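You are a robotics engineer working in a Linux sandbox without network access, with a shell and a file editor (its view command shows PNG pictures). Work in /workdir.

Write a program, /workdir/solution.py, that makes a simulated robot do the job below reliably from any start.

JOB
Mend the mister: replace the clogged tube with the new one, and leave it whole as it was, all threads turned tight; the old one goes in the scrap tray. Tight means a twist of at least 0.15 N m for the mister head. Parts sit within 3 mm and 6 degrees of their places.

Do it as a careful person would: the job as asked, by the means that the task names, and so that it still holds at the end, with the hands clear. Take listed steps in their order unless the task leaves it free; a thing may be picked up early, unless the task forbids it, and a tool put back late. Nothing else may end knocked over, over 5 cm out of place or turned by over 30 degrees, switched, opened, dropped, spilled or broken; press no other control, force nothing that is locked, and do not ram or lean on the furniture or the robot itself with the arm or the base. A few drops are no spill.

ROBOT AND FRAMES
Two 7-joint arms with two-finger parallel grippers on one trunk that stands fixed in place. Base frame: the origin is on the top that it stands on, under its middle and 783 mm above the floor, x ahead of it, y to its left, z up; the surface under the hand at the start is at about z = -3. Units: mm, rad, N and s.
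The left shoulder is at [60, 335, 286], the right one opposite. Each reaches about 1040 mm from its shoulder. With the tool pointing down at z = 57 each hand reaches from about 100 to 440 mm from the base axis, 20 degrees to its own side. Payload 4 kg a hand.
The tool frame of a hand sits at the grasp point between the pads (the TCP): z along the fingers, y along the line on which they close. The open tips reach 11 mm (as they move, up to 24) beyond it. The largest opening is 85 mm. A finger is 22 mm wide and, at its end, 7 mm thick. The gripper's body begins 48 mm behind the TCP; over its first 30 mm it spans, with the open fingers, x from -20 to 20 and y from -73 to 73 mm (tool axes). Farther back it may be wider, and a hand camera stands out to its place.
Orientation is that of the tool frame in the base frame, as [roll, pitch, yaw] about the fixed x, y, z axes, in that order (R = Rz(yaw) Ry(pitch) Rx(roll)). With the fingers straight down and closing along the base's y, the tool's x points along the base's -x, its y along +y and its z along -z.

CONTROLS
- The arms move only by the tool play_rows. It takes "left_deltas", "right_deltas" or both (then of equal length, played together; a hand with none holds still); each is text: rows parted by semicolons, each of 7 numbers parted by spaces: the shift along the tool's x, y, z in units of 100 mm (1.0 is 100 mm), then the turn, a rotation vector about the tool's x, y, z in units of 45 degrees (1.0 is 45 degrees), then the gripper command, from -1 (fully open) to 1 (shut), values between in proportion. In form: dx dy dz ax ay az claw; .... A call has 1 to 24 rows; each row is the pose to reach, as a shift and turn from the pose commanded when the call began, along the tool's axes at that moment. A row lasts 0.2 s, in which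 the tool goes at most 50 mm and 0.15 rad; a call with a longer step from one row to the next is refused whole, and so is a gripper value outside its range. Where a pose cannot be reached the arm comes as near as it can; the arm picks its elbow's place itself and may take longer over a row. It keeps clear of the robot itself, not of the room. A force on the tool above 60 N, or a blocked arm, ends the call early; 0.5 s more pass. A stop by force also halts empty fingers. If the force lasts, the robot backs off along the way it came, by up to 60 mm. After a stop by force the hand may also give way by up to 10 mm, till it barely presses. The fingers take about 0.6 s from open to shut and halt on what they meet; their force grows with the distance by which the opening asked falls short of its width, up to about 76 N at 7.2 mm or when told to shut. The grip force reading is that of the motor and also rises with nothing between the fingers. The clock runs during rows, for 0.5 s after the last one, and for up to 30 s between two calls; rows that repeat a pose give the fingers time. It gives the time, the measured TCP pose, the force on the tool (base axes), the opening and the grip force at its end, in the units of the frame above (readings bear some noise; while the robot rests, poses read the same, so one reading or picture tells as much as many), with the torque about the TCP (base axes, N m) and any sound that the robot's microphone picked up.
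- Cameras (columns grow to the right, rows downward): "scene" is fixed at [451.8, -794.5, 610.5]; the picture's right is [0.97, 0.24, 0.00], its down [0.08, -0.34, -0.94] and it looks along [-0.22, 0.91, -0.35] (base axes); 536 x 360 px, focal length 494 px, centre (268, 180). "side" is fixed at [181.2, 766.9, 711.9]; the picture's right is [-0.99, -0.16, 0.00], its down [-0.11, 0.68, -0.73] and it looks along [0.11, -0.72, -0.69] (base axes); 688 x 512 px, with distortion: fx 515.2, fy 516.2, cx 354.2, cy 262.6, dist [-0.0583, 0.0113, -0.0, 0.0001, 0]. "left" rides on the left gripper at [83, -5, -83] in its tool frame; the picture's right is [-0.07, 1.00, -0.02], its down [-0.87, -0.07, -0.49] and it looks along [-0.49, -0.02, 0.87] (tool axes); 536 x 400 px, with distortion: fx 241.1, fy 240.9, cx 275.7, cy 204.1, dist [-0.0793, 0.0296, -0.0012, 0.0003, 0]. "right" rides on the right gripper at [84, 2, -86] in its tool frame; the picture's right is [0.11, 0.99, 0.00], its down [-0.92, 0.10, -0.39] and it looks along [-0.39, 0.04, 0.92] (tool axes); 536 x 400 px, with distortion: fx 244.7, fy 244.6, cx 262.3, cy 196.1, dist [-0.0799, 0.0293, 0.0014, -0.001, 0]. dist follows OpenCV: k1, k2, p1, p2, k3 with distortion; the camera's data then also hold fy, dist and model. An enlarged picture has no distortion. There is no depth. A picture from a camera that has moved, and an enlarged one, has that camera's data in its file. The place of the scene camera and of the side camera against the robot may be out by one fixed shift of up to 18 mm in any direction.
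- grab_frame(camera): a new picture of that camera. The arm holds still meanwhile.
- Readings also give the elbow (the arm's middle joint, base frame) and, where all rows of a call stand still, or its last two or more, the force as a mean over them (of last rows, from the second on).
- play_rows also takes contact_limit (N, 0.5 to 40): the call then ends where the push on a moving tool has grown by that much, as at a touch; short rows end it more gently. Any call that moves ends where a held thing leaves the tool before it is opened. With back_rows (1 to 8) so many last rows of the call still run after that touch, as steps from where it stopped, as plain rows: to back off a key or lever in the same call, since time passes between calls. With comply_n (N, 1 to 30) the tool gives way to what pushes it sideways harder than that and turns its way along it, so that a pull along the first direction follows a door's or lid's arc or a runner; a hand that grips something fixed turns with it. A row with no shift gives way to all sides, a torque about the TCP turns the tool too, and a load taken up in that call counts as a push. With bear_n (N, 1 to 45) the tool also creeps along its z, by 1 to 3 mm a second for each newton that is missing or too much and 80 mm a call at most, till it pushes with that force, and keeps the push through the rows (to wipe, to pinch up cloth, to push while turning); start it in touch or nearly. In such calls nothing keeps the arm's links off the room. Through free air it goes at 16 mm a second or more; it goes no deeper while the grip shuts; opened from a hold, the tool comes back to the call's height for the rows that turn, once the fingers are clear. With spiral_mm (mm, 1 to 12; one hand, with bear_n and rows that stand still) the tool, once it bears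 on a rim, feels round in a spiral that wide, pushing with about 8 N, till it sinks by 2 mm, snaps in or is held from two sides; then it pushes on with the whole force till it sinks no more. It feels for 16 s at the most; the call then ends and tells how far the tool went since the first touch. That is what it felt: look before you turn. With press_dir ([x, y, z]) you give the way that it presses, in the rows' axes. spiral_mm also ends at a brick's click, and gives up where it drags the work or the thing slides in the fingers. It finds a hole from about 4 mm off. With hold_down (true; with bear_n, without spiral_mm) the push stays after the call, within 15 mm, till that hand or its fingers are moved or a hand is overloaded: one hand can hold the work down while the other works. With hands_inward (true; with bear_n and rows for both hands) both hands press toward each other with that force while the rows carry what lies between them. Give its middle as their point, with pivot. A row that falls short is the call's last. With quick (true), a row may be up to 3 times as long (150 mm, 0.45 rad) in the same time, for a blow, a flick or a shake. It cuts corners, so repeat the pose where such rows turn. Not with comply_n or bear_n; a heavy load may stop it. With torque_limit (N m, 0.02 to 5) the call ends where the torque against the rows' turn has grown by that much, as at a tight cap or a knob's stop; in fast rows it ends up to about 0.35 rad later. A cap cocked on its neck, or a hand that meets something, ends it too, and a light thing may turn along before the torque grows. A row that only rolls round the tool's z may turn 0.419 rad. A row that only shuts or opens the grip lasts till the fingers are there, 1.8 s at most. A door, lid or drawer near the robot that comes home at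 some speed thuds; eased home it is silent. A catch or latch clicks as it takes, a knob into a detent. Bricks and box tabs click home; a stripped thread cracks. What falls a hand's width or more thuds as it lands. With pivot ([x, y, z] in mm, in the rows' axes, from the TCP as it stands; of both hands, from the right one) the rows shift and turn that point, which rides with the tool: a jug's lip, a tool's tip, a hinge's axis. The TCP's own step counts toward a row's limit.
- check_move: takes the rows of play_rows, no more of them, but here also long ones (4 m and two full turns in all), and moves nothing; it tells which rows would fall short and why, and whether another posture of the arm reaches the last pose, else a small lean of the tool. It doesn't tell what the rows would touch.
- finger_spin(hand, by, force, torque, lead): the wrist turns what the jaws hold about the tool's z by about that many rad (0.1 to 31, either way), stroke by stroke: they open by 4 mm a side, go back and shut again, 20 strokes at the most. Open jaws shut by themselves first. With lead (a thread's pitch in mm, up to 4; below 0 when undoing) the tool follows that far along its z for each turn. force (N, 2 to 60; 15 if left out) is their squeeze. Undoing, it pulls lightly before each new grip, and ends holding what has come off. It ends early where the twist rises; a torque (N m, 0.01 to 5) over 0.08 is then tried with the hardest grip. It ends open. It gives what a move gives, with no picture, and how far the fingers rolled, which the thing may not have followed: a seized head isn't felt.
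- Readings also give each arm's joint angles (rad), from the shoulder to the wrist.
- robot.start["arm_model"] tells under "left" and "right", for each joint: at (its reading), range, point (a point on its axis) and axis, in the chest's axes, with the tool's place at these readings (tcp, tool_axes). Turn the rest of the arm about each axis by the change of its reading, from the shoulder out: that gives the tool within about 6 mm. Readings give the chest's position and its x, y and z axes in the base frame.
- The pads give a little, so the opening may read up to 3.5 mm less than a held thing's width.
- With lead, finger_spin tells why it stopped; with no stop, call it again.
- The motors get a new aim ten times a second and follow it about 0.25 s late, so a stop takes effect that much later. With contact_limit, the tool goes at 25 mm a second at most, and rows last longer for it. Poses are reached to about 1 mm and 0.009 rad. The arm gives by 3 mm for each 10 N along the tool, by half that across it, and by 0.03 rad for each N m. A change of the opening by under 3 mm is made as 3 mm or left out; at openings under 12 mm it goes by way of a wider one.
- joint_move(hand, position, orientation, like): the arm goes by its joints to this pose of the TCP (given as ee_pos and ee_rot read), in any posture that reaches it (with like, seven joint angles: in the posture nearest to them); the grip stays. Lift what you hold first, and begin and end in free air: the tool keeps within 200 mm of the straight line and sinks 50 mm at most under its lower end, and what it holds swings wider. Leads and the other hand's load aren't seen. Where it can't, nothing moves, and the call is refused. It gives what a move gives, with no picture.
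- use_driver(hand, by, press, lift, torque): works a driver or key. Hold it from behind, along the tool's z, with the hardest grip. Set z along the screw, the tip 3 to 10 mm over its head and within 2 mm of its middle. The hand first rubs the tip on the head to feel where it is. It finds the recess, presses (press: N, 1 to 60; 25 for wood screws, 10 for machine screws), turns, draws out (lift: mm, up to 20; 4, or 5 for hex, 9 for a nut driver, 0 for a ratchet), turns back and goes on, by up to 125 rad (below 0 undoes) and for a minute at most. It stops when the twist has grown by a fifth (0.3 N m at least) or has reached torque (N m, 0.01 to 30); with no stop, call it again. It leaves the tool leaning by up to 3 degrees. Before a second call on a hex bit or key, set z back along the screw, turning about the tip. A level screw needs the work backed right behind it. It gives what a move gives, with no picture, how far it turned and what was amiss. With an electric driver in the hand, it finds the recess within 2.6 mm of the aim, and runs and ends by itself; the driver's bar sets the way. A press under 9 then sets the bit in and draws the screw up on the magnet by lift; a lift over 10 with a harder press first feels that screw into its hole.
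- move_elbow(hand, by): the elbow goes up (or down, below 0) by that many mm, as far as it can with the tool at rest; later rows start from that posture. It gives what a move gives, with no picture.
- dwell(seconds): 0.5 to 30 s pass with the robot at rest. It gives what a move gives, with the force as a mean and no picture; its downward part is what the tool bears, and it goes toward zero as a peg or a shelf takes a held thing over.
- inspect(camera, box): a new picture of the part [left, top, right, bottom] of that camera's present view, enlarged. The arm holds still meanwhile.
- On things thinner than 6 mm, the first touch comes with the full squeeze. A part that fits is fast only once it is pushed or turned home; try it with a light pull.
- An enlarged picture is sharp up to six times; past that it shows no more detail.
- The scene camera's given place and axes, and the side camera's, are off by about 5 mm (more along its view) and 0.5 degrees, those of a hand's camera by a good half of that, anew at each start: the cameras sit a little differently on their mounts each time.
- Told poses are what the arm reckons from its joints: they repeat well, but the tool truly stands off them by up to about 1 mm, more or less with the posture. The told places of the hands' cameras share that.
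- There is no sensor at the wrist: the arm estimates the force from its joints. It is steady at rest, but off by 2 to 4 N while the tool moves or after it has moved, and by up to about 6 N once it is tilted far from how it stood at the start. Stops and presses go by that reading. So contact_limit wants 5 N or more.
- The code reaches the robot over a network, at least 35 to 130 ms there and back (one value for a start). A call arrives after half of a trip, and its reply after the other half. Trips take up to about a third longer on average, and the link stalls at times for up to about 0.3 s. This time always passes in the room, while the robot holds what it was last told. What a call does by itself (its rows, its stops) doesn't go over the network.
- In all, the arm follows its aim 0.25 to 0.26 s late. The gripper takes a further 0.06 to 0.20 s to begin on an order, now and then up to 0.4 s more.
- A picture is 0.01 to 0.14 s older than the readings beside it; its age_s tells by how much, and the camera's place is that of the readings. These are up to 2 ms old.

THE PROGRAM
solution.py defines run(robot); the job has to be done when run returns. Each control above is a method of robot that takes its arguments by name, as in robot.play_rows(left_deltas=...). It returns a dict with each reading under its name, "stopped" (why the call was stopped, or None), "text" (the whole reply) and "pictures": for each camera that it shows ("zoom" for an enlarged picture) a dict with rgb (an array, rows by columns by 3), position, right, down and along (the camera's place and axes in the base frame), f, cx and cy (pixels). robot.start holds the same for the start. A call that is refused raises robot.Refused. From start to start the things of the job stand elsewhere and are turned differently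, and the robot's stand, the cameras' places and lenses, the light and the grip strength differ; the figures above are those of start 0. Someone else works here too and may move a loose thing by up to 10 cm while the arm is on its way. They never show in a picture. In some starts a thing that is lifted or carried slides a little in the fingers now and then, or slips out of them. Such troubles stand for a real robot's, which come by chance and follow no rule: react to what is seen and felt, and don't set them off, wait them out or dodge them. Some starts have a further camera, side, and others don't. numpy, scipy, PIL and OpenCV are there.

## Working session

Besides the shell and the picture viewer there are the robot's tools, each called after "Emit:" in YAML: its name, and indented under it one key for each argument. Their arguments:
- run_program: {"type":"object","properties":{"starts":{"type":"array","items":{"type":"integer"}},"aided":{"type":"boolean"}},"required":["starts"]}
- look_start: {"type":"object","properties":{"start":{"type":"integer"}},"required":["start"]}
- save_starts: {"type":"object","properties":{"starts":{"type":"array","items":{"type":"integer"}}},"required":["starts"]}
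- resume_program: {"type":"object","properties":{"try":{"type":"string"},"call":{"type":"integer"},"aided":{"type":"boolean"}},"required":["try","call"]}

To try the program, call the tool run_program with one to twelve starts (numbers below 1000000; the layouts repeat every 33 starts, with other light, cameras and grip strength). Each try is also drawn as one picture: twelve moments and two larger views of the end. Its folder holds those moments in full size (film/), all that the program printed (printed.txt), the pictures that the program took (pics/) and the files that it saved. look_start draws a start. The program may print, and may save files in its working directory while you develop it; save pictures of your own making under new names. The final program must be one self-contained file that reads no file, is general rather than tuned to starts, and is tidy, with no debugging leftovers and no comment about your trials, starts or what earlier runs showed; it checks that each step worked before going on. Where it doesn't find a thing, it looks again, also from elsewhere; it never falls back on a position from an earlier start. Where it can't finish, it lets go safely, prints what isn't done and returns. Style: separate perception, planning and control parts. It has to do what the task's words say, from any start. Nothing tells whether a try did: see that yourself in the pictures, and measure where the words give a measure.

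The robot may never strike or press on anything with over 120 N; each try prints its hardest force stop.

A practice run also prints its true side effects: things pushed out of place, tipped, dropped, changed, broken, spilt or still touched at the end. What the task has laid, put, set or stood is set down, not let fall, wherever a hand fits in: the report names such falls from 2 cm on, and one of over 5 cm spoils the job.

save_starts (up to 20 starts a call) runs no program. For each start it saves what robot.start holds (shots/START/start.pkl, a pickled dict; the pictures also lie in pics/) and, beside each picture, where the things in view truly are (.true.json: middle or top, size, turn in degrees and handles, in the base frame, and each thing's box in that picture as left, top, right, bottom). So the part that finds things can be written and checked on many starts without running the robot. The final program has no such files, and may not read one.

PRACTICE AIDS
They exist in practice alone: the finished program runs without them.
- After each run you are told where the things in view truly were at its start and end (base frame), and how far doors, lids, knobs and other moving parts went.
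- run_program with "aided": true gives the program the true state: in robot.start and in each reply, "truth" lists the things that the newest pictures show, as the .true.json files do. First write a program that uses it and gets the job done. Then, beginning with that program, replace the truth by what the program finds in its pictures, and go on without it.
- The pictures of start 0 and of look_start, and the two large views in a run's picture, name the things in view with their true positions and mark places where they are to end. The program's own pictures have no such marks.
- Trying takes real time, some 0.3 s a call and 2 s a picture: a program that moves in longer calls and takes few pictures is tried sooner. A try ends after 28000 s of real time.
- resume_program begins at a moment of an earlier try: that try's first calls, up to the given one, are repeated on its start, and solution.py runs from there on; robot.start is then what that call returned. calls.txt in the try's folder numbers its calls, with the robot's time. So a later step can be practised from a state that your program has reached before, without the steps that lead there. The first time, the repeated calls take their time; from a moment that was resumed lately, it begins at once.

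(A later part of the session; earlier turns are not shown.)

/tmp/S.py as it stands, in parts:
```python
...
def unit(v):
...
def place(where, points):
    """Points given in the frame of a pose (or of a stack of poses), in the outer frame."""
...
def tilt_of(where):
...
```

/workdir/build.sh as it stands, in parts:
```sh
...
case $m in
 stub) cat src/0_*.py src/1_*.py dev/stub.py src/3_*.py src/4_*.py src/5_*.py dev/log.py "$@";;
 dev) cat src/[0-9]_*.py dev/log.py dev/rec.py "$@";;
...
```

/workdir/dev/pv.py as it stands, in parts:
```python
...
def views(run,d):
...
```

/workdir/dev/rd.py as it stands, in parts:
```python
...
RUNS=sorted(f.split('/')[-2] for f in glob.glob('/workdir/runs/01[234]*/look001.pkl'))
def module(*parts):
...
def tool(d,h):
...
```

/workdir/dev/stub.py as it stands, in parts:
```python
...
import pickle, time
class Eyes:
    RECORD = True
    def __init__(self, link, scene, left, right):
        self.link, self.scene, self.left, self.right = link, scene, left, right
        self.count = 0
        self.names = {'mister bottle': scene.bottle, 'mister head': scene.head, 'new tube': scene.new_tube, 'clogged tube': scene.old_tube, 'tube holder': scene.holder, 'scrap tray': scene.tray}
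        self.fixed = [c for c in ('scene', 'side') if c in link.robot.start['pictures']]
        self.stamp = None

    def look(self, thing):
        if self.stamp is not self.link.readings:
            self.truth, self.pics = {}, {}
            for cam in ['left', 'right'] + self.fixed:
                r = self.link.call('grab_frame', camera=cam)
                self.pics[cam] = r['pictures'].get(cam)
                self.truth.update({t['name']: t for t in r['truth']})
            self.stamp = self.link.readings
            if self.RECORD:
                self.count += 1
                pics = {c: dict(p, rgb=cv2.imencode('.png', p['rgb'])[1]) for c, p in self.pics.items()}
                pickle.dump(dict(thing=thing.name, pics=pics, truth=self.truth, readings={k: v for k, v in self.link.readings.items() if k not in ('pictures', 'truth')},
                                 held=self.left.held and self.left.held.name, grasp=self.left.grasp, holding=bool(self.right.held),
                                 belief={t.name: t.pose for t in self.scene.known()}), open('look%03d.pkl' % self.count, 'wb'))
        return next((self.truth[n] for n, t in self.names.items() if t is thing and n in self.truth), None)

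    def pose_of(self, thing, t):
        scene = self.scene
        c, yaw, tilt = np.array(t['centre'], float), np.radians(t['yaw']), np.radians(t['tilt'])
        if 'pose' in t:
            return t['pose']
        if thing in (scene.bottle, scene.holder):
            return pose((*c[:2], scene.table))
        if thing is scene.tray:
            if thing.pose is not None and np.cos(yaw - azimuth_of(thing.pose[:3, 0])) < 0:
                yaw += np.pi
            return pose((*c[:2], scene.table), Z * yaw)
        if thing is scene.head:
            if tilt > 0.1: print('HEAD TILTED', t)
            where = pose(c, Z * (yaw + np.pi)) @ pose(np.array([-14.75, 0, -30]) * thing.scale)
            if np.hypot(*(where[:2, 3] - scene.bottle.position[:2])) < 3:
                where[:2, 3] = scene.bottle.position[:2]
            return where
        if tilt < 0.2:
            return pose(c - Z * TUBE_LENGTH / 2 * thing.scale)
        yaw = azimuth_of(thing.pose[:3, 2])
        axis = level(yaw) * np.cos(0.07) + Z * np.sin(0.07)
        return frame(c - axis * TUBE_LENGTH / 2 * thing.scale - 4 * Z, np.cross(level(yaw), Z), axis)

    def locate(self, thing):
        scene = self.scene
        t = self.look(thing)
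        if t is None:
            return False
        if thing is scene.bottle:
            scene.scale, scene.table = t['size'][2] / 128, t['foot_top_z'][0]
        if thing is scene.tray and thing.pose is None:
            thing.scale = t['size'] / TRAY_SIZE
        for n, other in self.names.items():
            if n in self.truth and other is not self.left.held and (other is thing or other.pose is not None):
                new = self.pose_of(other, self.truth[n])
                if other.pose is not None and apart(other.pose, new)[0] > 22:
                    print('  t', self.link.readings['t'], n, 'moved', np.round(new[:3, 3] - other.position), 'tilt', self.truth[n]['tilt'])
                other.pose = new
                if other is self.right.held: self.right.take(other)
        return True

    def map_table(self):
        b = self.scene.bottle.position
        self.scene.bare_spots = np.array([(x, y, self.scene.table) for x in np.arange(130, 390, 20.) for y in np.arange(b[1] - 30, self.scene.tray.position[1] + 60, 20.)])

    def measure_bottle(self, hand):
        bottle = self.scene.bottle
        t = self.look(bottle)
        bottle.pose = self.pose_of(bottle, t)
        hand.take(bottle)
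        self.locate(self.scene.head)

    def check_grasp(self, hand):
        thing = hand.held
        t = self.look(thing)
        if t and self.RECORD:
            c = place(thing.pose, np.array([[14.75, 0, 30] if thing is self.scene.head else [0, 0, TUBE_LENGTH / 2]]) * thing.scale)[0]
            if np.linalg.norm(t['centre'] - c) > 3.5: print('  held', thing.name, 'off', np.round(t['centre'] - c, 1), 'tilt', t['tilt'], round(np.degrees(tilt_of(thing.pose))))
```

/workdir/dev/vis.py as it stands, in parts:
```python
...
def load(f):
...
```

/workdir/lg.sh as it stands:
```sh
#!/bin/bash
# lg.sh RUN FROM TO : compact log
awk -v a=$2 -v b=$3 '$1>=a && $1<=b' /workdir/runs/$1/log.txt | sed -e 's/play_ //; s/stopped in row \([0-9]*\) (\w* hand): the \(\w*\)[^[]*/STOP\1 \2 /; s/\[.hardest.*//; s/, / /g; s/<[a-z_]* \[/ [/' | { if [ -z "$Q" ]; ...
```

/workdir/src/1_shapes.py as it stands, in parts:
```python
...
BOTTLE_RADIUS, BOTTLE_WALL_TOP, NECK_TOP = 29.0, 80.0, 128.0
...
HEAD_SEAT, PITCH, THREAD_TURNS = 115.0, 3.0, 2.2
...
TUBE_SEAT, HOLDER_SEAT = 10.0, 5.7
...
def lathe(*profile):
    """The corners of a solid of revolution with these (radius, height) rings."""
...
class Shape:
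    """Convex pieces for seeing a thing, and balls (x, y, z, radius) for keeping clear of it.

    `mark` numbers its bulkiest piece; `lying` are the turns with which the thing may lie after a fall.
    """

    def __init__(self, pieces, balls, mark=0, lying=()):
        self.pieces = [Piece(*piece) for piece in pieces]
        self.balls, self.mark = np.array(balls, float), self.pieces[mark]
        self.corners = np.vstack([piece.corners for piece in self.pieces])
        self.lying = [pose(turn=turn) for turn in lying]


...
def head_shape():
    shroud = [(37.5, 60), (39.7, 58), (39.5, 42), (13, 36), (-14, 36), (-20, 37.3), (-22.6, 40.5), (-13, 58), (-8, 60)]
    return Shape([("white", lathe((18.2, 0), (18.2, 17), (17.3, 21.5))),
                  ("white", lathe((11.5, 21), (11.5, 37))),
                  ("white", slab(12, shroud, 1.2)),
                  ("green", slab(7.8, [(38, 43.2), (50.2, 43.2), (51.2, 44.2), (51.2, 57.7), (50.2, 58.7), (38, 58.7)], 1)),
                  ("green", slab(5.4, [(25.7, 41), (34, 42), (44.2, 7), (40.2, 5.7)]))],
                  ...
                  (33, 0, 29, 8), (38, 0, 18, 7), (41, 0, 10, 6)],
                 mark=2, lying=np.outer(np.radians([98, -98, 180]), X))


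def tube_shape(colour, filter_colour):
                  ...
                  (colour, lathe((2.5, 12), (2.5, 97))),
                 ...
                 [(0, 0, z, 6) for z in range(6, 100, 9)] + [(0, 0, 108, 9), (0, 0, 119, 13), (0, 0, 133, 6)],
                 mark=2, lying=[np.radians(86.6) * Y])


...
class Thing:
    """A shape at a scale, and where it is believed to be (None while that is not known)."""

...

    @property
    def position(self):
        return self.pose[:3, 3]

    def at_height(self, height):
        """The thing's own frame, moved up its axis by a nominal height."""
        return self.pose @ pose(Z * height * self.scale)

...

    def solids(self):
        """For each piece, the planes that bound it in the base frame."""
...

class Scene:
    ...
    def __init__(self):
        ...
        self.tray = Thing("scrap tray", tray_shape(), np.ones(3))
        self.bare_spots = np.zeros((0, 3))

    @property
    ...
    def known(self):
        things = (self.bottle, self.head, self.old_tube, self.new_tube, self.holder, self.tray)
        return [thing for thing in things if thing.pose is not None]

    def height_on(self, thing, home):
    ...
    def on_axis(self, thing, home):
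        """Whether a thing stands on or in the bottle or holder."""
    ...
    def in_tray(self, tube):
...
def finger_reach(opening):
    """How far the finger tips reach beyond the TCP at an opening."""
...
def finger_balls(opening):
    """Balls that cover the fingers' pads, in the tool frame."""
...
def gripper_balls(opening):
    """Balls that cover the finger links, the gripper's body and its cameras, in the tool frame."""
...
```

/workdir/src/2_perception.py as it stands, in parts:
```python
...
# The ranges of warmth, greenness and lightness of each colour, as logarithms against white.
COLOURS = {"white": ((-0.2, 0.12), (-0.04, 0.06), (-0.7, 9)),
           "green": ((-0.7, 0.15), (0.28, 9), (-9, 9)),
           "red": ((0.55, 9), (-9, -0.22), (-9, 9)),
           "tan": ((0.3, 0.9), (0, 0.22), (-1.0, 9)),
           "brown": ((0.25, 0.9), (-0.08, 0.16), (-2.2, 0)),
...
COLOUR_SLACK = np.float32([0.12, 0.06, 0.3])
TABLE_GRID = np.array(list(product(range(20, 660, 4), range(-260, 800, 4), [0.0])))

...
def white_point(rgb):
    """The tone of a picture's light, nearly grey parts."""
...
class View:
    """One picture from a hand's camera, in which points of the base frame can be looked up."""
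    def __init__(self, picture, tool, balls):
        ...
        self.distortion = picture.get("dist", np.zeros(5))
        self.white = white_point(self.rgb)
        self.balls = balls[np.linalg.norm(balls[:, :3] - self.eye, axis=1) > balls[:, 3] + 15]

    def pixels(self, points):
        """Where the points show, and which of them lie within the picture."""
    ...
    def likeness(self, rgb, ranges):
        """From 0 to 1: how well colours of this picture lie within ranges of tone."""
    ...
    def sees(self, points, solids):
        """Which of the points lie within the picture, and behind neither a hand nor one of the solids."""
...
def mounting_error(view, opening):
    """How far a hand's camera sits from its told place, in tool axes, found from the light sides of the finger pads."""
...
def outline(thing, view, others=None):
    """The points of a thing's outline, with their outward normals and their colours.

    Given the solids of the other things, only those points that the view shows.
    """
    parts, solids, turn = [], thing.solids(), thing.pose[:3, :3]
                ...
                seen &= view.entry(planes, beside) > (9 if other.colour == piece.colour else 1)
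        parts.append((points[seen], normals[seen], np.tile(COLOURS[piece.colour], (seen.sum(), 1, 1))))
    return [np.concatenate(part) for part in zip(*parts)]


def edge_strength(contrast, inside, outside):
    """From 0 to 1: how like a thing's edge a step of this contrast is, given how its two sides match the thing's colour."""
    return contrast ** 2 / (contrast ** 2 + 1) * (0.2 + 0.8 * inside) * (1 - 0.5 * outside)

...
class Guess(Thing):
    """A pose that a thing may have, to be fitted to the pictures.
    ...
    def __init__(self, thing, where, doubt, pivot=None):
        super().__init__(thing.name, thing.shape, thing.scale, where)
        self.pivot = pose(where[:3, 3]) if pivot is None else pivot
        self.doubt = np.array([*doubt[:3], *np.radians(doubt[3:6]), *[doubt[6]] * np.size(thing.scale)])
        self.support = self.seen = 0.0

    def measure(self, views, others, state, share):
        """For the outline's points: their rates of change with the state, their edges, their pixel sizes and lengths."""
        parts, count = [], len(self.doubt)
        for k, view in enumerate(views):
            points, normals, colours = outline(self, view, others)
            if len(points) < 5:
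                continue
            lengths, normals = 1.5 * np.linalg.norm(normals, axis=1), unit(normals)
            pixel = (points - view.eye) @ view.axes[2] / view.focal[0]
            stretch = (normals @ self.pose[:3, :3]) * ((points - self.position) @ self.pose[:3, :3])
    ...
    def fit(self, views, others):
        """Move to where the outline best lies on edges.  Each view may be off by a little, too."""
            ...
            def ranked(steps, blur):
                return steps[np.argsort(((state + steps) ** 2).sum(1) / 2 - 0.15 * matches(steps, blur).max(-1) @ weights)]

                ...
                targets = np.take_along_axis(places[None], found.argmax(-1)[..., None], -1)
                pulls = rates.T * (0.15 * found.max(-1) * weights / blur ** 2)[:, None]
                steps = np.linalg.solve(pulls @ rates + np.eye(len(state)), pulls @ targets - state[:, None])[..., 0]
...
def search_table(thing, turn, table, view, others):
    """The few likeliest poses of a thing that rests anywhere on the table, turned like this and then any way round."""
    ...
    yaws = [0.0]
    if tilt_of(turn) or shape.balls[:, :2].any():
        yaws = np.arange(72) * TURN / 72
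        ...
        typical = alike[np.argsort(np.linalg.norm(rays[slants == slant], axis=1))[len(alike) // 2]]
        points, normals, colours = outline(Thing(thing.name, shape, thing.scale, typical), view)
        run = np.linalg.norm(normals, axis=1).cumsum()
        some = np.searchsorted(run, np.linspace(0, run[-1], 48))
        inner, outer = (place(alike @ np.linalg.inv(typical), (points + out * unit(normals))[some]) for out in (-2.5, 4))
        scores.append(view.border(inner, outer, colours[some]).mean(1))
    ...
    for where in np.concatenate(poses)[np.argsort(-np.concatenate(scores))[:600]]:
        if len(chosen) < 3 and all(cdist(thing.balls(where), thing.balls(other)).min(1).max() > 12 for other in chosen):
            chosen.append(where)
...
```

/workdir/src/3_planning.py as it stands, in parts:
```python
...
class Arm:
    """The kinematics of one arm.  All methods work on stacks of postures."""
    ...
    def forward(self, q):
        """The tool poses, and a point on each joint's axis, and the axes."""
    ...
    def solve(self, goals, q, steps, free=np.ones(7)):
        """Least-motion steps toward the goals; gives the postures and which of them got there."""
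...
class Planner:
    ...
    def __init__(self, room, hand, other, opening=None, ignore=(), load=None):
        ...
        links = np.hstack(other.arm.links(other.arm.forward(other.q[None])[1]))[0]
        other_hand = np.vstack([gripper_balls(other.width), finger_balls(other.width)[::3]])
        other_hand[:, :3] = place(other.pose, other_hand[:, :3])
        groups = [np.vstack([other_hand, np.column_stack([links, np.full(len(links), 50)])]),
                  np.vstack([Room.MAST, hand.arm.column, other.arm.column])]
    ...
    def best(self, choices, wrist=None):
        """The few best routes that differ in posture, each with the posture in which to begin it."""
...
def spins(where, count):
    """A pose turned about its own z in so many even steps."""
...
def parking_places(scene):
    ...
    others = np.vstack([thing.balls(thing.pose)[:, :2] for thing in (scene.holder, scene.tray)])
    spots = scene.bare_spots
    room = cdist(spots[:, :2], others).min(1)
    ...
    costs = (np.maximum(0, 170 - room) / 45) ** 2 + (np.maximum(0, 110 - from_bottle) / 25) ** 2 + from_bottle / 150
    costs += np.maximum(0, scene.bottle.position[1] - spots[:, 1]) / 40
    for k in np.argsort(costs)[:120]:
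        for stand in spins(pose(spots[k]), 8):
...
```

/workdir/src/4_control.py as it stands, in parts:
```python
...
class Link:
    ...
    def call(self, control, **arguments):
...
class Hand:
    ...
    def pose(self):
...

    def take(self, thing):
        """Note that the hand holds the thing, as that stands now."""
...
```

View /tmp/a.png

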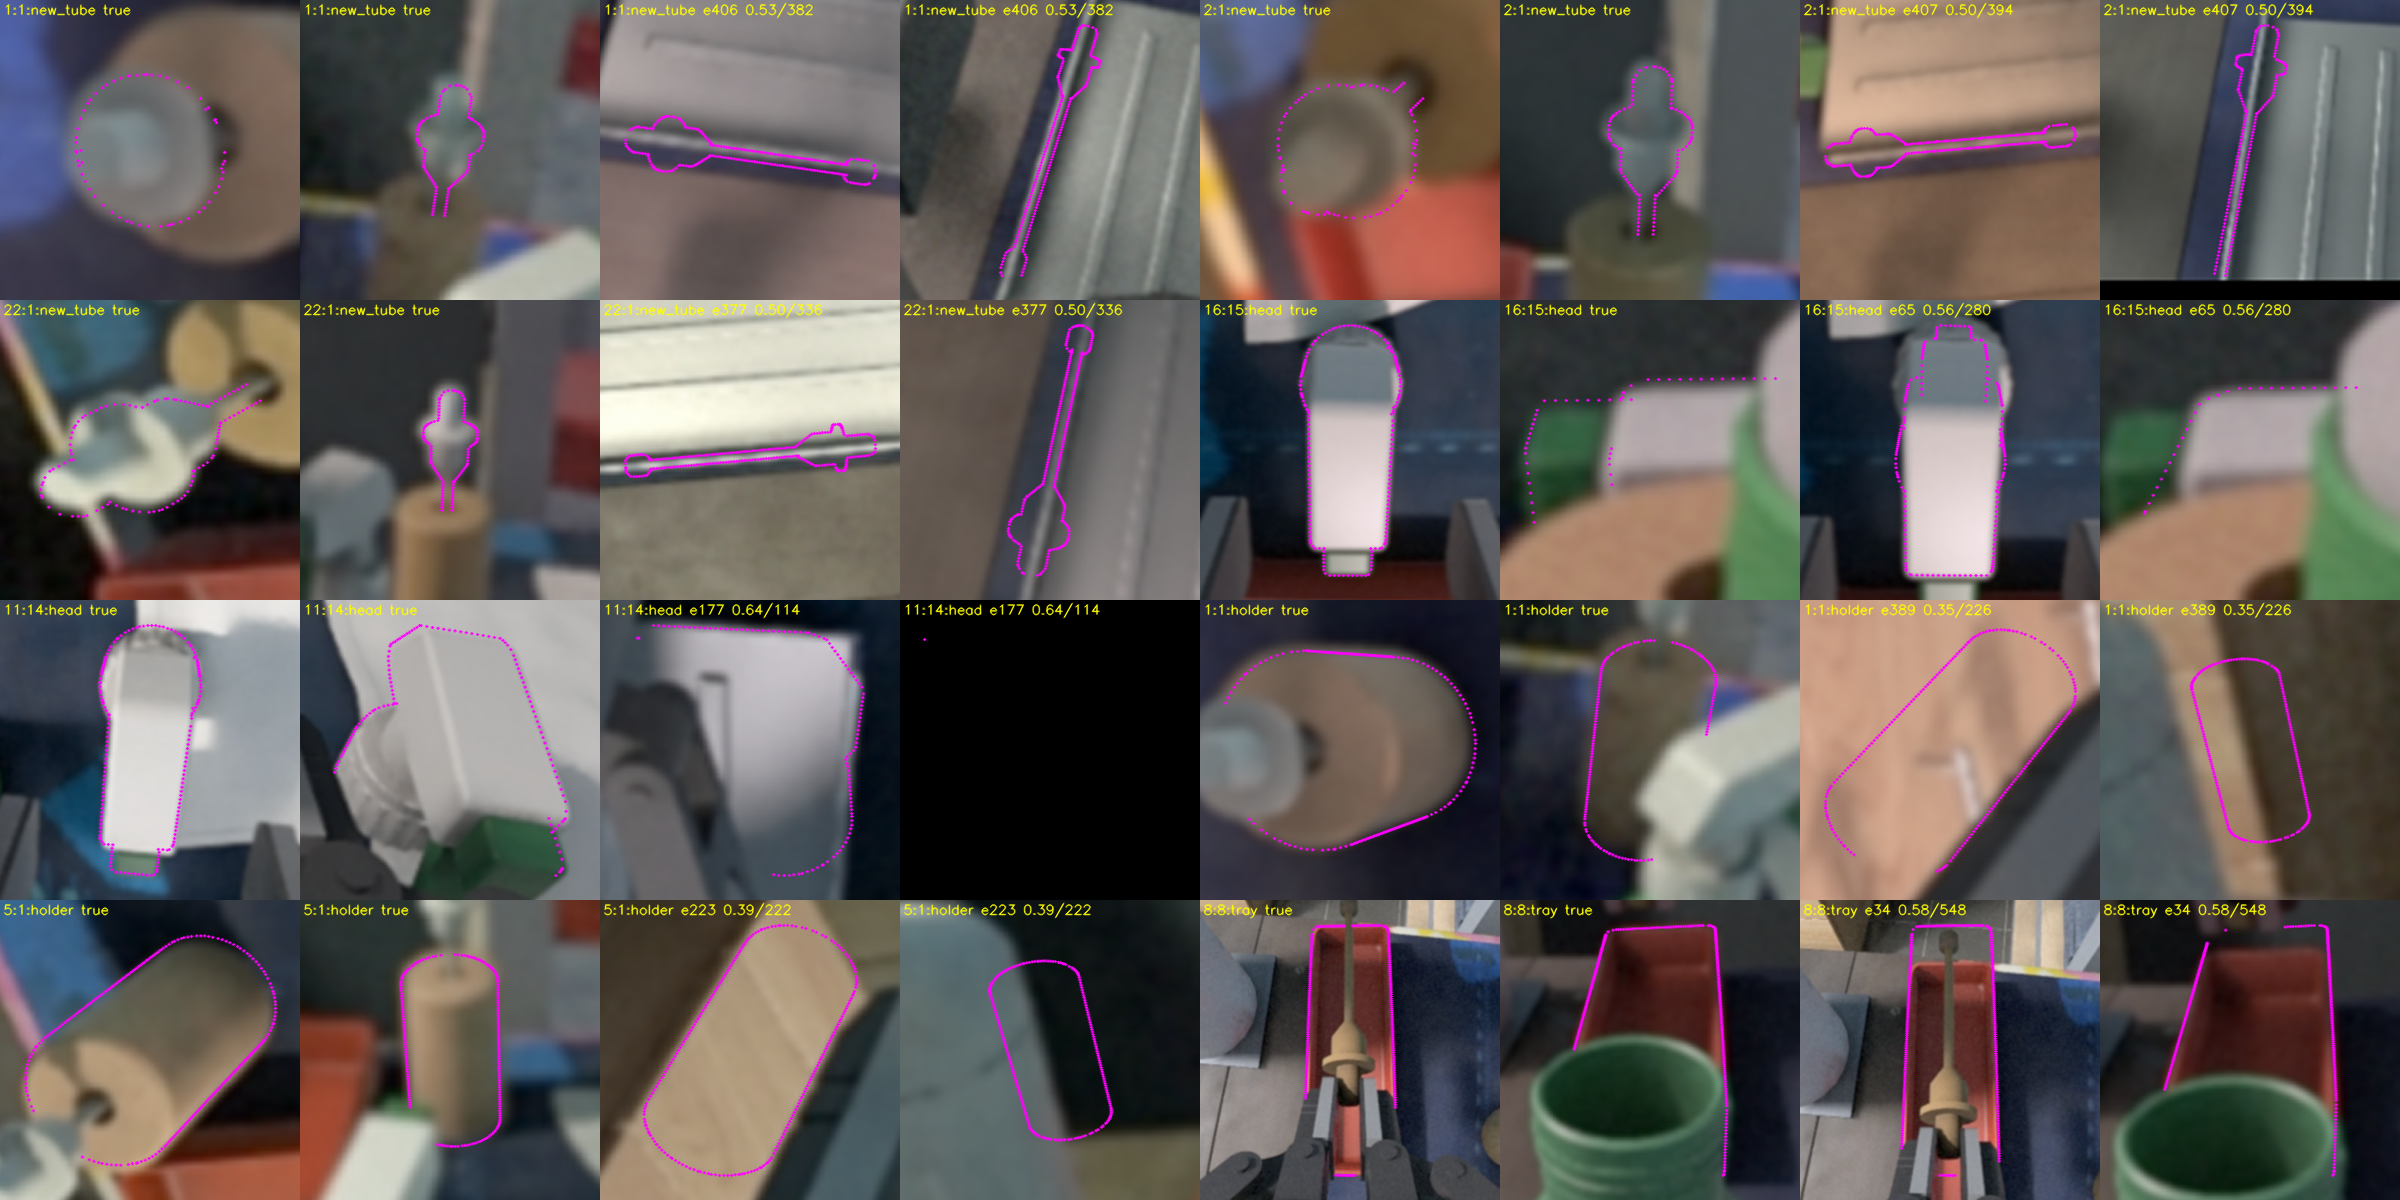

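```bash
cd /workdir && python - <<'EOF'
f='src/2_perception.py'; s=open(f).read()
s=s.replace('"white": ((-0.2, 0.12), (-0.04, 0.06), (-0.7, 9))','"white": ((-0.25, 0.12), (-0.04, 0.07), (-0.9, 9))').replace('"tan": ((0.3, 0.9), (0, 0.22), (-1.0, 9))','"tan": ((0.25, 0.9), (0, 0.22), (-1.4, 9))')
s=s.replace('''    """The points of a thing's outline, with their outward normals and their colours.

    Given the solids of the other things, only those points that the view shows.
''','''    """The points of a thing's outline, with their outward normals, colours and weights; long straight runs weigh less.

    Given the solids of the other things, only those points that the view shows.
''')
s=s.replace('''(seen.sum(), 1, 1))))
    return [np.concatenate(part) for part in zip(*parts)]
''','''(seen.sum(), 1, 1))))
    points, normals, colours = (np.concatenate(part) for part in zip(*parts))
    lengths, normals = 1.5 * np.linalg.norm(normals, axis=1), unit(normals)
    heights = normals @ points.T
    in_line = (normals @ normals.T > 0.97) & (np.abs(heights - np.diag(heights)[:, None]) < 1.5)
    return points, normals, colours, lengths / np.sqrt(1 + in_line @ lengths / 8)
''')
s=s.replace('''            points, normals, colours = outline(self, view, others)
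''','''            points, normals, colours, lengths = outline(self, view, others)
''').replace('''            lengths, normals = 1.5 * np.linalg.norm(normals, axis=1), unit(normals)
            pixel''','''            pixel''')
s=s.replace("0.15 * matches","0.3 * matches").replace("(0.15 * found","(0.3 * found")
s=s.replace('''        points, normals, colours = outline(Thing(thing.name, shape, thing.scale, typical), view)
        run = np.linalg.norm(normals, axis=1).cumsum()
''','''        points, normals, colours, weights = outline(Thing(thing.name, shape, thing.scale, typical), view)
        run = weights.cumsum()
''').replace("(points + out * unit(normals))[some]","(points + out * normals)[some]").replace(".min(1).max() > 12 for",".min(1).max() > 20 for")
s=s.replace('''        self.support = self.seen = 0.0

    def measure''','''        self.support = self.seen = 0.0

    @property
    def evidence(self):
        """The support, less what so short an outline might have by chance."""
        return self.support - 1.5 / np.sqrt(self.seen + 1)

    def measure''')
s+='''

class Eyes:
    """Keeps the scene up to date from the cameras of the two hands."""

    def __init__(self, link, scene, left, right):
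        self.link, self.scene, self.hands = link, scene, (left, right)
        self.calibrations = {left: [], right: []}
        self.views, self.readings, self.found = [], None, {}

    def look(self):
        """Take new pictures, unless nothing has been done since the last ones."""
        if self.readings is self.link.readings:
            return
        self.views, self.found = [], {}
        balls = np.vstack([hand.balls for hand in self.hands])
        for hand, calibrations in self.calibrations.items():
            view = View(self.link.call("grab_frame", camera=hand.side)["pictures"][hand.side], hand.pose, balls)
            if hand.width > 80 or not calibrations:
                calibrations.append([mounting_error(view, hand.width), white_point(view.rgb)])
            view.calibrate(*np.median(calibrations, 0))
            self.views.append(view)
        self.readings = self.link.readings

    def riders(self, stand):
        """The things that stand on, or lie in, the bottle, holder or tray."""
        scene = self.scene
        parts = [part for part in scene.known() if part in scene.parts and part is not self.hands[0].held]
        if stand.pose is None or stand in scene.parts:
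            return []
        return [part for part in parts if (scene.in_tray(part) if stand is scene.tray else scene.on_axis(part, stand))]

    def solids_but(self, *things):
        return [planes for other in self.scene.known() if other not in (*things, self.scene.tray) for planes in other.solids()]

    def best_of(self, thing, guesses):
        """Fit the guesses, each with the thing's riders moved along, and give the best."""
        riders = self.riders(thing)
        others = self.solids_but(thing, *riders)
        for guess in guesses:
            back = thing.pose @ np.linalg.inv(guess.pose) if riders else None
            guess.fit(self.views, others + [planes @ back for rider in riders for planes in rider.solids()])
        return max(guesses + [Guess(thing, np.eye(4), np.zeros(7))], key=lambda guess: guess.evidence)

    def believe(self, thing, guess):
        for rider in self.riders(thing):
            rider.pose = guess.pose @ np.linalg.inv(thing.pose) @ rider.pose
        thing.pose, thing.scale = guess.pose, guess.scale
        for hand in self.hands:
            if hand.held is thing:
                hand.take(thing)
        if thing is self.scene.bottle:
            self.scene.scale = float(guess.scale)
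            if not self.hands[1].held:
                self.scene.table = guess.position[2]

    def expected(self, thing):
        """Guesses for a thing where it was, and where it belongs."""
        scene, guesses = self.scene, []
        if thing is self.hands[1].held:
            return [Guess(thing, thing.pose, (2, 2, 3, 1.5, 1.5, 0, 0.003), thing.at_height(BOTTLE_WALL_TOP))]
        if thing.pose is not None:
            tilt = 3 if thing in scene.parts else 0
            guesses.append(Guess(thing, thing.pose, (4, 4, 2.5, tilt, tilt, 6, 0.015 * (thing is scene.bottle))))
        for stand, seat in scene.seats(thing):
            turned = spins(stand.at_height(seat + 1), 1 if thing.shape.round else 15)
            guesses += [Guess(thing, where, (1.5, 1.5, 3.5, 2, 2, 8, 0), stand.at_height(NECK_TOP)) for where in turned]
        return guesses

    def elsewhere(self, thing):
        """Guesses for a thing anywhere on the table."""
        size = 0.04 if thing.pose is None and thing in (self.scene.bottle, self.scene.tray) else 0
        others = self.solids_but(thing, *self.riders(thing))
        return [Guess(thing, where, (6, 6, 4 if size else 2.5, *[6 * bool(tilt_of(turn))] * 2, 8, size))
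                for turn in thing.shape.rests for where in search_table(thing, turn, self.scene.table, self.views[0], others)]

    def find(self, thing, wanted):
        """Find a thing in the present pictures.  One that isn't wanted is searched for only if it has plainly gone."""
        if not self.found.get(thing, False) and (wanted or thing not in self.found):
            guesses = self.expected(thing)
            guess = self.best_of(thing, guesses[:1])
            if guess.evidence < CLEAR_EVIDENCE or thing.pose is None:
                gone = guess.seen > 100 and guess.support < 0.3
                if wanted or gone:
                    guess = max(guess, self.best_of(thing, guesses[1:]), key=lambda guess: guess.evidence)
                if (wanted or gone) and guess.evidence < CLEAR_EVIDENCE and thing is not self.hands[1].held:
                    other = self.best_of(thing, self.elsewhere(thing))
                    if other.evidence > max(guess.evidence, LEAST_EVIDENCE) + 0.05:
                        guess = other
            self.found[thing] = guess.evidence > (LEAST_EVIDENCE if wanted else CLEAR_EVIDENCE)
            if self.found[thing]:
                self.believe(thing, guess)
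        return self.found[thing]

    def locate(self, thing):
        """Look for a thing, and see to it that the others still stand where they did.  Tells whether it was found."""
        self.look()
        for other in self.scene.known():
            if other is not thing and other is not self.hands[0].held and other not in self.scene.tubes:
                self.find(other, wanted=False)
        return self.find(thing, wanted=True)

    def check_grasp(self, hand):
        """See how the held thing sits between the pads; it may have slid along them."""
        self.look()
        thing, pads = hand.held, hand.pose @ pose(Z * (finger_reach(hand.width) - 8))
        guess = self.best_of(thing, [Guess(thing, pads @ pose(turn=Y * slip) @ np.linalg.inv(pads) @ thing.pose,
                                           (3, 0.7, 3, 1.5, 6, 1.5, 0), pads) for slip in (0, -0.25, 0.25, -0.5, 0.5)])
        if guess.evidence > LEAST_EVIDENCE:
            self.believe(thing, guess)

    def map_table(self):
        """Note the spots among the things of the job, and how far each is from being bare and dark."""
        self.look()
        scene, view = self.scene, self.views[0]
        far, side = np.max([thing.position[:2] for thing in scene.known()], 0)
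        spots = np.array(list(product(np.arange(130, far + 50, 15), np.arange(scene.bottle.position[1], side + 15, 15), [scene.table])))
        around = spots[:, None] + lathe((20, 0), (45, 0))[::3]
        hidden = ~view.sees(around.reshape(-1, 3), self.solids_but()).reshape(len(spots), -1)
        light = view.likeness(view.colours(around)[0], ((-9, 9), (-9, 9), (-0.2, 9)))
        scene.spots, scene.spot_flaws = spots, np.where(hidden, 0.5, light).mean(1)
'''
s=s.replace('''        self.white = white_point(self.rgb)
''','''        self.white = np.zeros(3)
''').replace('''    def pixels(self''','''    def calibrate(self, error, white):
        self.eye, self.white = self.eye + self.tool[:3, :3] @ error, np.float32(white)

    def pixels(self''')
s=s.replace("TABLE_GRID = ","LEAST_EVIDENCE, CLEAR_EVIDENCE = 0.22, 0.38\nTABLE_GRID = ")
s=s.replace("if tilt_of(turn) or shape.balls[:, :2].any():","if tilt_of(turn) or not shape.round:")
s=s.replace("self.pivot = pose(where[:3, 3]) if pivot is None else pivot","self.pivot = pose(self.balls(where)[:, :3].mean(0)) if pivot is None else pivot")
open(f,'w').write(s)
f='src/1_shapes.py'; s=open(f).read()
s=s.replace("mark=0, lying=()):","mark=0, rests=(0,)):").replace("        self.lying = [pose(turn=turn) for turn in lying]\n","        self.round = not self.balls[:, :2].any()\n        self.rests = [pose(turn=X * np.radians(tilt)) for tilt in rests]\n")
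s=s.replace("`lying` are the turns with which the thing may lie after a fall.","`rests` are the tilts about x, in degrees, at which it can rest on a table.")
s=s.replace("lying=np.outer(np.radians([98, -98, 180]), X)","rests=(0, 98, -98, 180)").replace("lying=[np.radians(86.6) * Y]","rests=(86.6,)")
s=s.replace('''        self.bare_spots = np.zeros((0, 3))
''','''        self.tubes = (self.old_tube, self.new_tube)
        self.parts = (self.head, *self.tubes)
        self.spots = self.spot_flaws = None
''')
s=s.replace('''        things = (self.bottle, self.head, self.old_tube, self.new_tube, self.holder, self.tray)
        return [thing for thing in things if thing.pose is not None]
''','''        return [thing for thing in (self.bottle, self.holder, self.tray, *self.parts) if thing.pose is not None]

    def seats(self, part):
        """The stands that a part may sit on, each with the nominal height at which it would."""
        seats = {self.head: [(self.bottle, HEAD_SEAT)], self.old_tube: [(self.bottle, TUBE_SEAT)],
                 self.new_tube: [(self.holder, HOLDER_SEAT), (self.bottle, TUBE_SEAT)]}
        return seats.get(part, [])
''')
open(f,'w').write(s)
f='src/3_planning.py'; s=open(f).read()
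s=s.replace("spots = scene.bare_spots","spots = scene.spots").replace("    costs += np.maximum(0, scene.bottle.position[1] - spots[:, 1]) / 40\n","    costs += 4 * scene.spot_flaws\n")
s=s.replace('''        other_hand = np.vstack([gripper_balls(other.width), finger_balls(other.width)[::3]])
        other_hand[:, :3] = place(other.pose, other_hand[:, :3])
''','').replace("np.vstack([other_hand, np","np.vstack([other.balls, np")
s="\n\n"+s.lstrip("\n")
open(f,'w').write(s)
f='src/4_control.py'; s=open(f).read()
s=s.replace('''    def take(self, thing):''','''    @property
    def balls(self):
        balls = np.vstack([gripper_balls(self.width), finger_balls(self.width)])
        return np.column_stack([place(self.pose, balls[:, :3]), balls[:, 3]])

    def take(self, thing):''')
s="\n\n"+s.lstrip("\n")
open(f,'w').write(s)
f='dev/stub.py'; s=open(f).read()
s=s.replace("self.scene.bare_spots = np.array([(x, y, self.scene.table) for x in np.arange(130, 390, 20.) for y in np.arange(b[1] - 30, self.scene.tray.position[1] + 60, 20.)])",
 "far, side = np.max([t.position[:2] for t in self.scene.known()], 0)\n        self.scene.spots = np.array([(x, y, self.scene.table) for x in np.arange(130, far + 50, 15.) for y in np.arange(b[1], side + 15, 15.)]); self.scene.spot_flaws = 0")
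open(f,'w').write(s)
EOF
Q=1 W=400 ./lg.sh 014_start3 1 400 | grep -B1 "roll" | grep -v '^--' | sed -e 's/ F \[.* q / q /' | cut -c1-170 | head -40
```

```text
34 t 46.6 set_opening<grip<grip_head [3] L [340.4 194.1 168.8] q [-0.1 0.3 -0.6 2.1 0.2 0.8 2.2]  
35 t 50.8 roll<unscrew_head<park_head [18] L [339.6 193.8 170.5] q [0.4 0.2 -0.0 2.1 0.0 0.8 -0.7]  
43 t 66.5 set_opening<grip<grip_head [3] L [340.1 193.9 170.4] q [0.2 0.2 -0.3 2.1 0.1 0.8 2.3]  
44 t 70.9 roll<unscrew_head<park_head [18] L [340.0 193.8 171.8] q [0.7 0.2 0.3 2.1 -0.1 0.8 -0.6]  
53 t 88.8 set_opening<grip<grip_head [3] L [341.0 193.3 172.1] q [0.5 0.2 0.0 2.1 -0.0 0.8 2.4]  
54 t 93.0 roll<unscrew_head<park_head [18] L [340.4 193.0 173.8] q [0.9 0.2 0.5 2.1 -0.1 0.8 -0.6]  
64 t 111.1 set_opening<grip<grip_head [3] L [340.8 193.5 174.9] q [0.7 0.2 0.3 2.1 -0.1 0.8 2.5]  
65 t 115.3 roll<unscrew_head<park_head [18] L [341.3 194.3 175.7] q [1.2 0.3 0.9 2.1 -0.3 0.9 -0.4]  
178 t 242.8 feel<set_down<put_in [9 6] L [340.5 194.0 175.7] q [0.3 0.2 -0.2 2.1 0.1 0.8 -0.2] STOP7 force ["stopped in row 7 (left hand): the force on the tool changed b
179 t 248.2 roll<tighten_by_half_a_turn<screw_head_on [24 0.4] L [340.7 194.3 173.7] q [-0.3 0.3 -0.9 2.1 0.3 0.9 2.6]  
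186 t 263.4 set_opening<grip<grip_head [3] L [341.1 194.0 173.3] q [0.1 0.2 -0.4 2.1 0.1 0.8 -0.3]  
187 t 268.8 roll<tighten_by_half_a_turn<screw_head_on [24 0.4] L [340.4 194.4 171.9] q [-0.5 0.5 -1.2 2.1 0.6 0.9 2.3]  
194 t 284.3 set_opening<grip<grip_head [3] L [340.4 194.5 172.0] q [-0.0 0.2 -0.5 2.1 0.2 0.8 -0.4]  
195 t 293.7 roll<tighten_by_half_a_turn<screw_head_on [24 0.4] L [340.8 195.6 173.8] q [-0.5 0.5 -1.3 2.1 0.6 1.0 2.2] STOP24 arm ['the left upper arm leant on something 
208 t 311.2 set_opening<grip<grip_head [3] L [342.1 195.5 172.8] q [-0.0 0.2 -0.6 2.1 0.2 0.8 -0.4]  
209 t 319.3 roll<tighten_by_half_a_turn<screw_head_on [24 0.4] L [342.3 195.3 172.3] q [-0.2 0.3 -0.8 2.1 0.3 0.8 0.5]  
210 t 325.5 roll<tighten_by_half_a_turn<screw_head_on [24 0.4] L [342.0 195.2 171.7] q [-0.4 0.4 -1.1 2.1 0.5 0.9 1.3]  
211 t 330.8 roll<tighten_by_half_a_turn<screw_head_on [24 0.4] L [342.1 195.4 174.2] q [-0.5 0.6 -1.4 2.1 0.7 1.0 2.0] STOP22 arm ['the left upper arm leant on something 
224 t 347.9 set_opening<grip<grip_head [3] L [344.0 195.1 173.2] q [-0.1 0.3 -0.6 2.1 0.2 0.8 -0.6]  
225 t 353.3 roll<tighten_by_half_a_turn<screw_head_on [24 0.4] L [343.7 195.4 172.2] q [-0.3 0.3 -0.9 2.1 0.3 0.9 0.3]  
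226 t 361.1 roll<tighten_by_half_a_turn<screw_head_on [24 0.4] L [343.7 195.7 172.0] q [-0.5 0.5 -1.2 2.1 0.6 0.9 1.1]  
227 t 362.2 roll<tighten_by_half_a_turn<screw_head_on [24 0.4] L [344.8 195.4 171.8] q [-0.4 0.5 -1.2 2.1 0.6 1.0 1.1] STOP3 torque 
228 t 363.2 roll<tighten_by_half_a_turn<screw_head_on [2] L [344.7 195.3 171.6] q [-0.4 0.5 -1.2 2.1 0.6 1.0 1.1]  
229 t 364.2 roll<tighten_by_half_a_turn<screw_head_on [2] L [345.0 195.3 171.6] q [-0.5 0.5 -1.2 2.1 0.6 1.0 1.1]  
230 t 365.2 roll<tighten_by_half_a_turn<screw_head_on [2] L [345.1 195.3 171.4] q [-0.5 0.5 -1.2 2.1 0.6 1.0 1.1]  
245 t 377.8 set_opening<grip<grip_head [3] L [344.8 195.0 172.6] q [-0.0 0.3 -0.6 2.1 0.2 0.8 1.5]  
246 t 382.0 roll<unscrew_head<screw_head_on [18] L [345.2 195.6 174.3] q [0.4 0.2 0.0 2.1 -0.0 0.8 -1.4]  
254 t 397.7 set_opening<grip<grip_head [3] L [344.8 195.3 174.5] q [0.2 0.2 -0.3 2.1 0.1 0.8 1.6]  
255 t 401.9 roll<unscrew_head<screw_head_on [18] L [345.3 195.5 175.8] q [0.6 0.2 0.2 2.1 -0.1 0.8 -1.3]  
265 t 420.5 set_opening<grip<grip_head [3] L [345.8 196.0 177.5] q [0.4 0.2 0.0 2.1 -0.0 0.8 1.7]  
266 t 424.7 roll<unscrew_head<screw_head_on [18] L [345.2 195.9 178.9] q [0.9 0.2 0.5 2.1 -0.1 0.9 -1.3]  
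276 t 442.9 set_opening<grip<grip_head [3] L [346.5 196.5 179.8] q [0.7 0.2 0.3 2.1 -0.1 0.9 1.8]  
277 t 447.1 roll<unscrew_head<screw_head_on [18] L [345.6 196.1 181.5] q [1.2 0.2 0.9 2.1 -0.2 0.9 -1.1]  
287 t 465.4 set_opening<grip<grip_head [3] L [346.0 196.3 182.6] q [0.9 0.2 0.6 2.1 -0.2 0.9 1.9]  
288 t 469.6 roll<unscrew_head<screw_head_on [18] L [346.5 196.6 184.2] q [1.5 0.4 1.4 2.1 -0.5 1.0 -0.8]  
311 t 487.8 feel<set_down<put_in [9 6] L [345.9 197.2 183.4] q [0.9 0.2 0.6 2.1 -0.1 0.9 -0.3]  
312 t 493.3 roll<tighten_by_half_a_turn<screw_head_on [24 0.4] L [345.4 196.9 181.9] q [0.5 0.2 0.0 2.1 -0.0 0.9 2.7]  
319 t 508.5 set_opening<grip<grip_head [3] L [346.0 196.8 182.1] q [0.7 0.2 0.3 2.1 -0.1 0.9 -0.3]  
320 t 513.9 roll<tighten_by_half_a_turn<screw_head_on [24 0.4] L [345.9 196.8 180.4] q [0.2 0.2 -0.3 2.1 0.1 0.9 2.6]  
327 t 529.3 set_opening<grip<grip_head [3] L [345.7 197.2 180.3] q [0.4 0.2 0.0 2.1 -0.0 0.9 -0.4]  
```

```bash
cd /workdir && python - <<'EOF'
import sys; sys.path.insert(0,'dev')
from rd import *
import re
S=module(0,1,3); np.set_printoptions(precision=2,suppress=True,linewidth=200)
arm=S.Arm(pickle.load(open('shots/3/start.pkl','rb')),'left')
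D=[]
for run in [r for r in RUNS if r.startswith('014')]:
    prev=None
    for l in open(f'runs/{run}/log.txt'):
        m=re.search(r' L \[.* q (\[[^]]*\])',l)
        if not m: continue
        q=np.array(eval(m.group(1)))
        if prev is not None and 'STOP' not in l and 'stopped' not in l and ('roll<' in l or 'feel<' in l or 'move<' in l) and np.abs(q-prev).max()>.25: D.append(('roll<' in l,prev,q))
        prev=q
for roll in (True,False):
  A=np.array([d[1] for d in D if d[0]==roll]);B=np.array([d[2] for d in D if d[0]==roll]); print(len(A))
  for free in([1]*7,[1,1,1,1,1,1,.8],[1,1,1,1,1,1,.7],[1,1,1,1,.8,.8,.8],[1,1,1,1,.7,.7,.7]):
    q=A.copy()
    for t in np.linspace(0,1,13)[1:]: q=arm.solve(arm.forward(A+(B-A)*t)[0],q,4,np.array(free))[0]
    e=(q-B)*np.sign((B-A)[:,6:]); print(roll,free,e.mean(0),e.std(0))
EOF
grep -n "joint_move" runs/014_start3/calls.txt | sed -n 4,6p | cut -c1-330; Q=1 W=400 ./lg.sh 014_start3 36 52 | sed -e 's/ F \[.* q / q /' | cut -c1-150
```

```text
138
True [1, 1, 1, 1, 1, 1, 1] [-0.02 -0.   -0.02 -0.    0.   -0.   -0.  ] [0.05 0.02 0.05 0.   0.02 0.01 0.02]
True [1, 1, 1, 1, 1, 1, 0.8] [-0.06 -0.01 -0.1  -0.    0.05 -0.01 -0.06] [0.06 0.06 0.08 0.   0.04 0.06 0.05]
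True [1, 1, 1, 1, 1, 1, 0.7] [-0.08 -0.02 -0.15 -0.    0.08 -0.02 -0.09] [0.09 0.1  0.11 0.   0.06 0.09 0.08]
True [1, 1, 1, 1, 0.8, 0.8, 0.8] [-0.05 -0.01 -0.09 -0.    0.04 -0.01 -0.05] [0.06 0.05 0.07 0.   0.04 0.04 0.05]
True [1, 1, 1, 1, 0.7, 0.7, 0.7] [-0.07 -0.01 -0.13 -0.    0.06 -0.02 -0.08] [0.09 0.08 0.1  0.   0.05 0.07 0.07]
75
False [1, 1, 1, 1, 1, 1, 1] [-0. -0. -0. -0.  0. -0. -0.] [0.02 0.   0.03 0.   0.01 0.   0.01]
False [1, 1, 1, 1, 1, 1, 0.8] [-0.   -0.   -0.01 -0.    0.   -0.   -0.  ] [0.03 0.   0.03 0.   0.01 0.   0.01]
False [1, 1, 1, 1, 1, 1, 0.7] [-0.01 -0.   -0.01 -0.    0.   -0.   -0.  ] [0.03 0.01 0.03 0.   0.01 0.   0.01]
False [1, 1, 1, 1, 0.8, 0.8, 0.8] [-0.   -0.   -0.01 -0.    0.   -0.   -0.  ] [0.03 0.   0.03 0.   0.01 0.   0.01]
False [1, 1, 1, 1, 0.7, 0.7, 0.7] [-0.01 -0.   -0.01 -0.    0.   -0.   -0.  ] [0.03 0.01 0.03 0.   0.01 0.   0.01]
68:68 124.2 s joint_move
96:96 158.0 s joint_move
97:97 161.9 s joint_move
36 t 51.6 move<unscrew_head<park_head [1] L [339.8 193.9 170.5] q [0.4 0.2 -0.0 2.1 -0.0 0.8 -0.7]  
37 t 53.0 set_opening<release<let_go [3] L [339.7 193.9 170.5] q [0.4 0.2 -0.0 2.1 0.0 0.8 -0.7]  
38 t 54.2 move<let_go<grip_head [3] L [339.8 194.1 235.4] q [0.4 0.1 -0.0 2.0 0.0 1.0 -0.7]  
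39 t 59.6 travel<go<grip [24] L [340.3 194.2 235.8] q [0.2 0.1 -0.3 2.0 0.0 1.0 2.1]  
40 t 60.8 travel<go<grip [3] L [340.6 194.1 235.3] q [0.2 0.1 -0.3 2.0 0.0 1.0 2.4]  
41 t 61.6 move<settle<go [1] L [340.5 194.1 235.4] q [0.2 0.1 -0.3 2.0 0.0 1.0 2.4]  
42 t 65.0 feel<grip<grip_head [14 8.0] L [339.9 193.7 170.3] q [0.2 0.2 -0.3 2.1 0.1 0.8 2.3]  
43 t 66.5 set_opening<grip<grip_head [3] L [340.1 193.9 170.4] q [0.2 0.2 -0.3 2.1 0.1 0.8 2.3]  
44 t 70.9 roll<unscrew_head<park_head [18] L [340.0 193.8 171.8] q [0.7 0.2 0.3 2.1 -0.1 0.8 -0.6]  
45 t 72.4 feel<unscrew_head<park_head [7 6] L [339.8 194.2 174.0] q [0.7 0.2 0.3 2.1 -0.1 0.8 -0.6] STOP5 force ["stopped in row 5 (left hand): the fo
46 t 73.2 move<unscrew_head<park_head [1] L [340.7 193.5 172.1] q [0.7 0.2 0.3 2.1 -0.1 0.8 -0.6]  
47 t 74.8 set_opening<release<let_go [3] L [340.5 193.7 171.6] q [0.7 0.2 0.3 2.1 -0.1 0.8 -0.7]  
48 t 76.0 move<let_go<grip_head [3] L [340.1 193.8 237.2] q [0.7 0.1 0.2 2.0 -0.0 1.0 -0.7]  
49 t 81.5 travel<go<grip [24] L [341.0 194.0 236.5] q [0.4 0.1 0.0 2.0 -0.0 1.1 1.9]  
50 t 83.1 travel<go<grip [5] L [341.2 193.2 237.1] q [0.4 0.1 -0.0 2.0 0.0 1.1 2.4]  
51 t 83.8 move<settle<go [1] L [341.2 193.2 237.1] q [0.4 0.1 -0.0 2.0 0.0 1.1 2.4]  
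52 t 87.2 feel<grip<grip_head [14 8.0] L [341.3 192.8 172.1] q [0.5 0.2 0.0 2.1 -0.0 0.8 2.4]  
```

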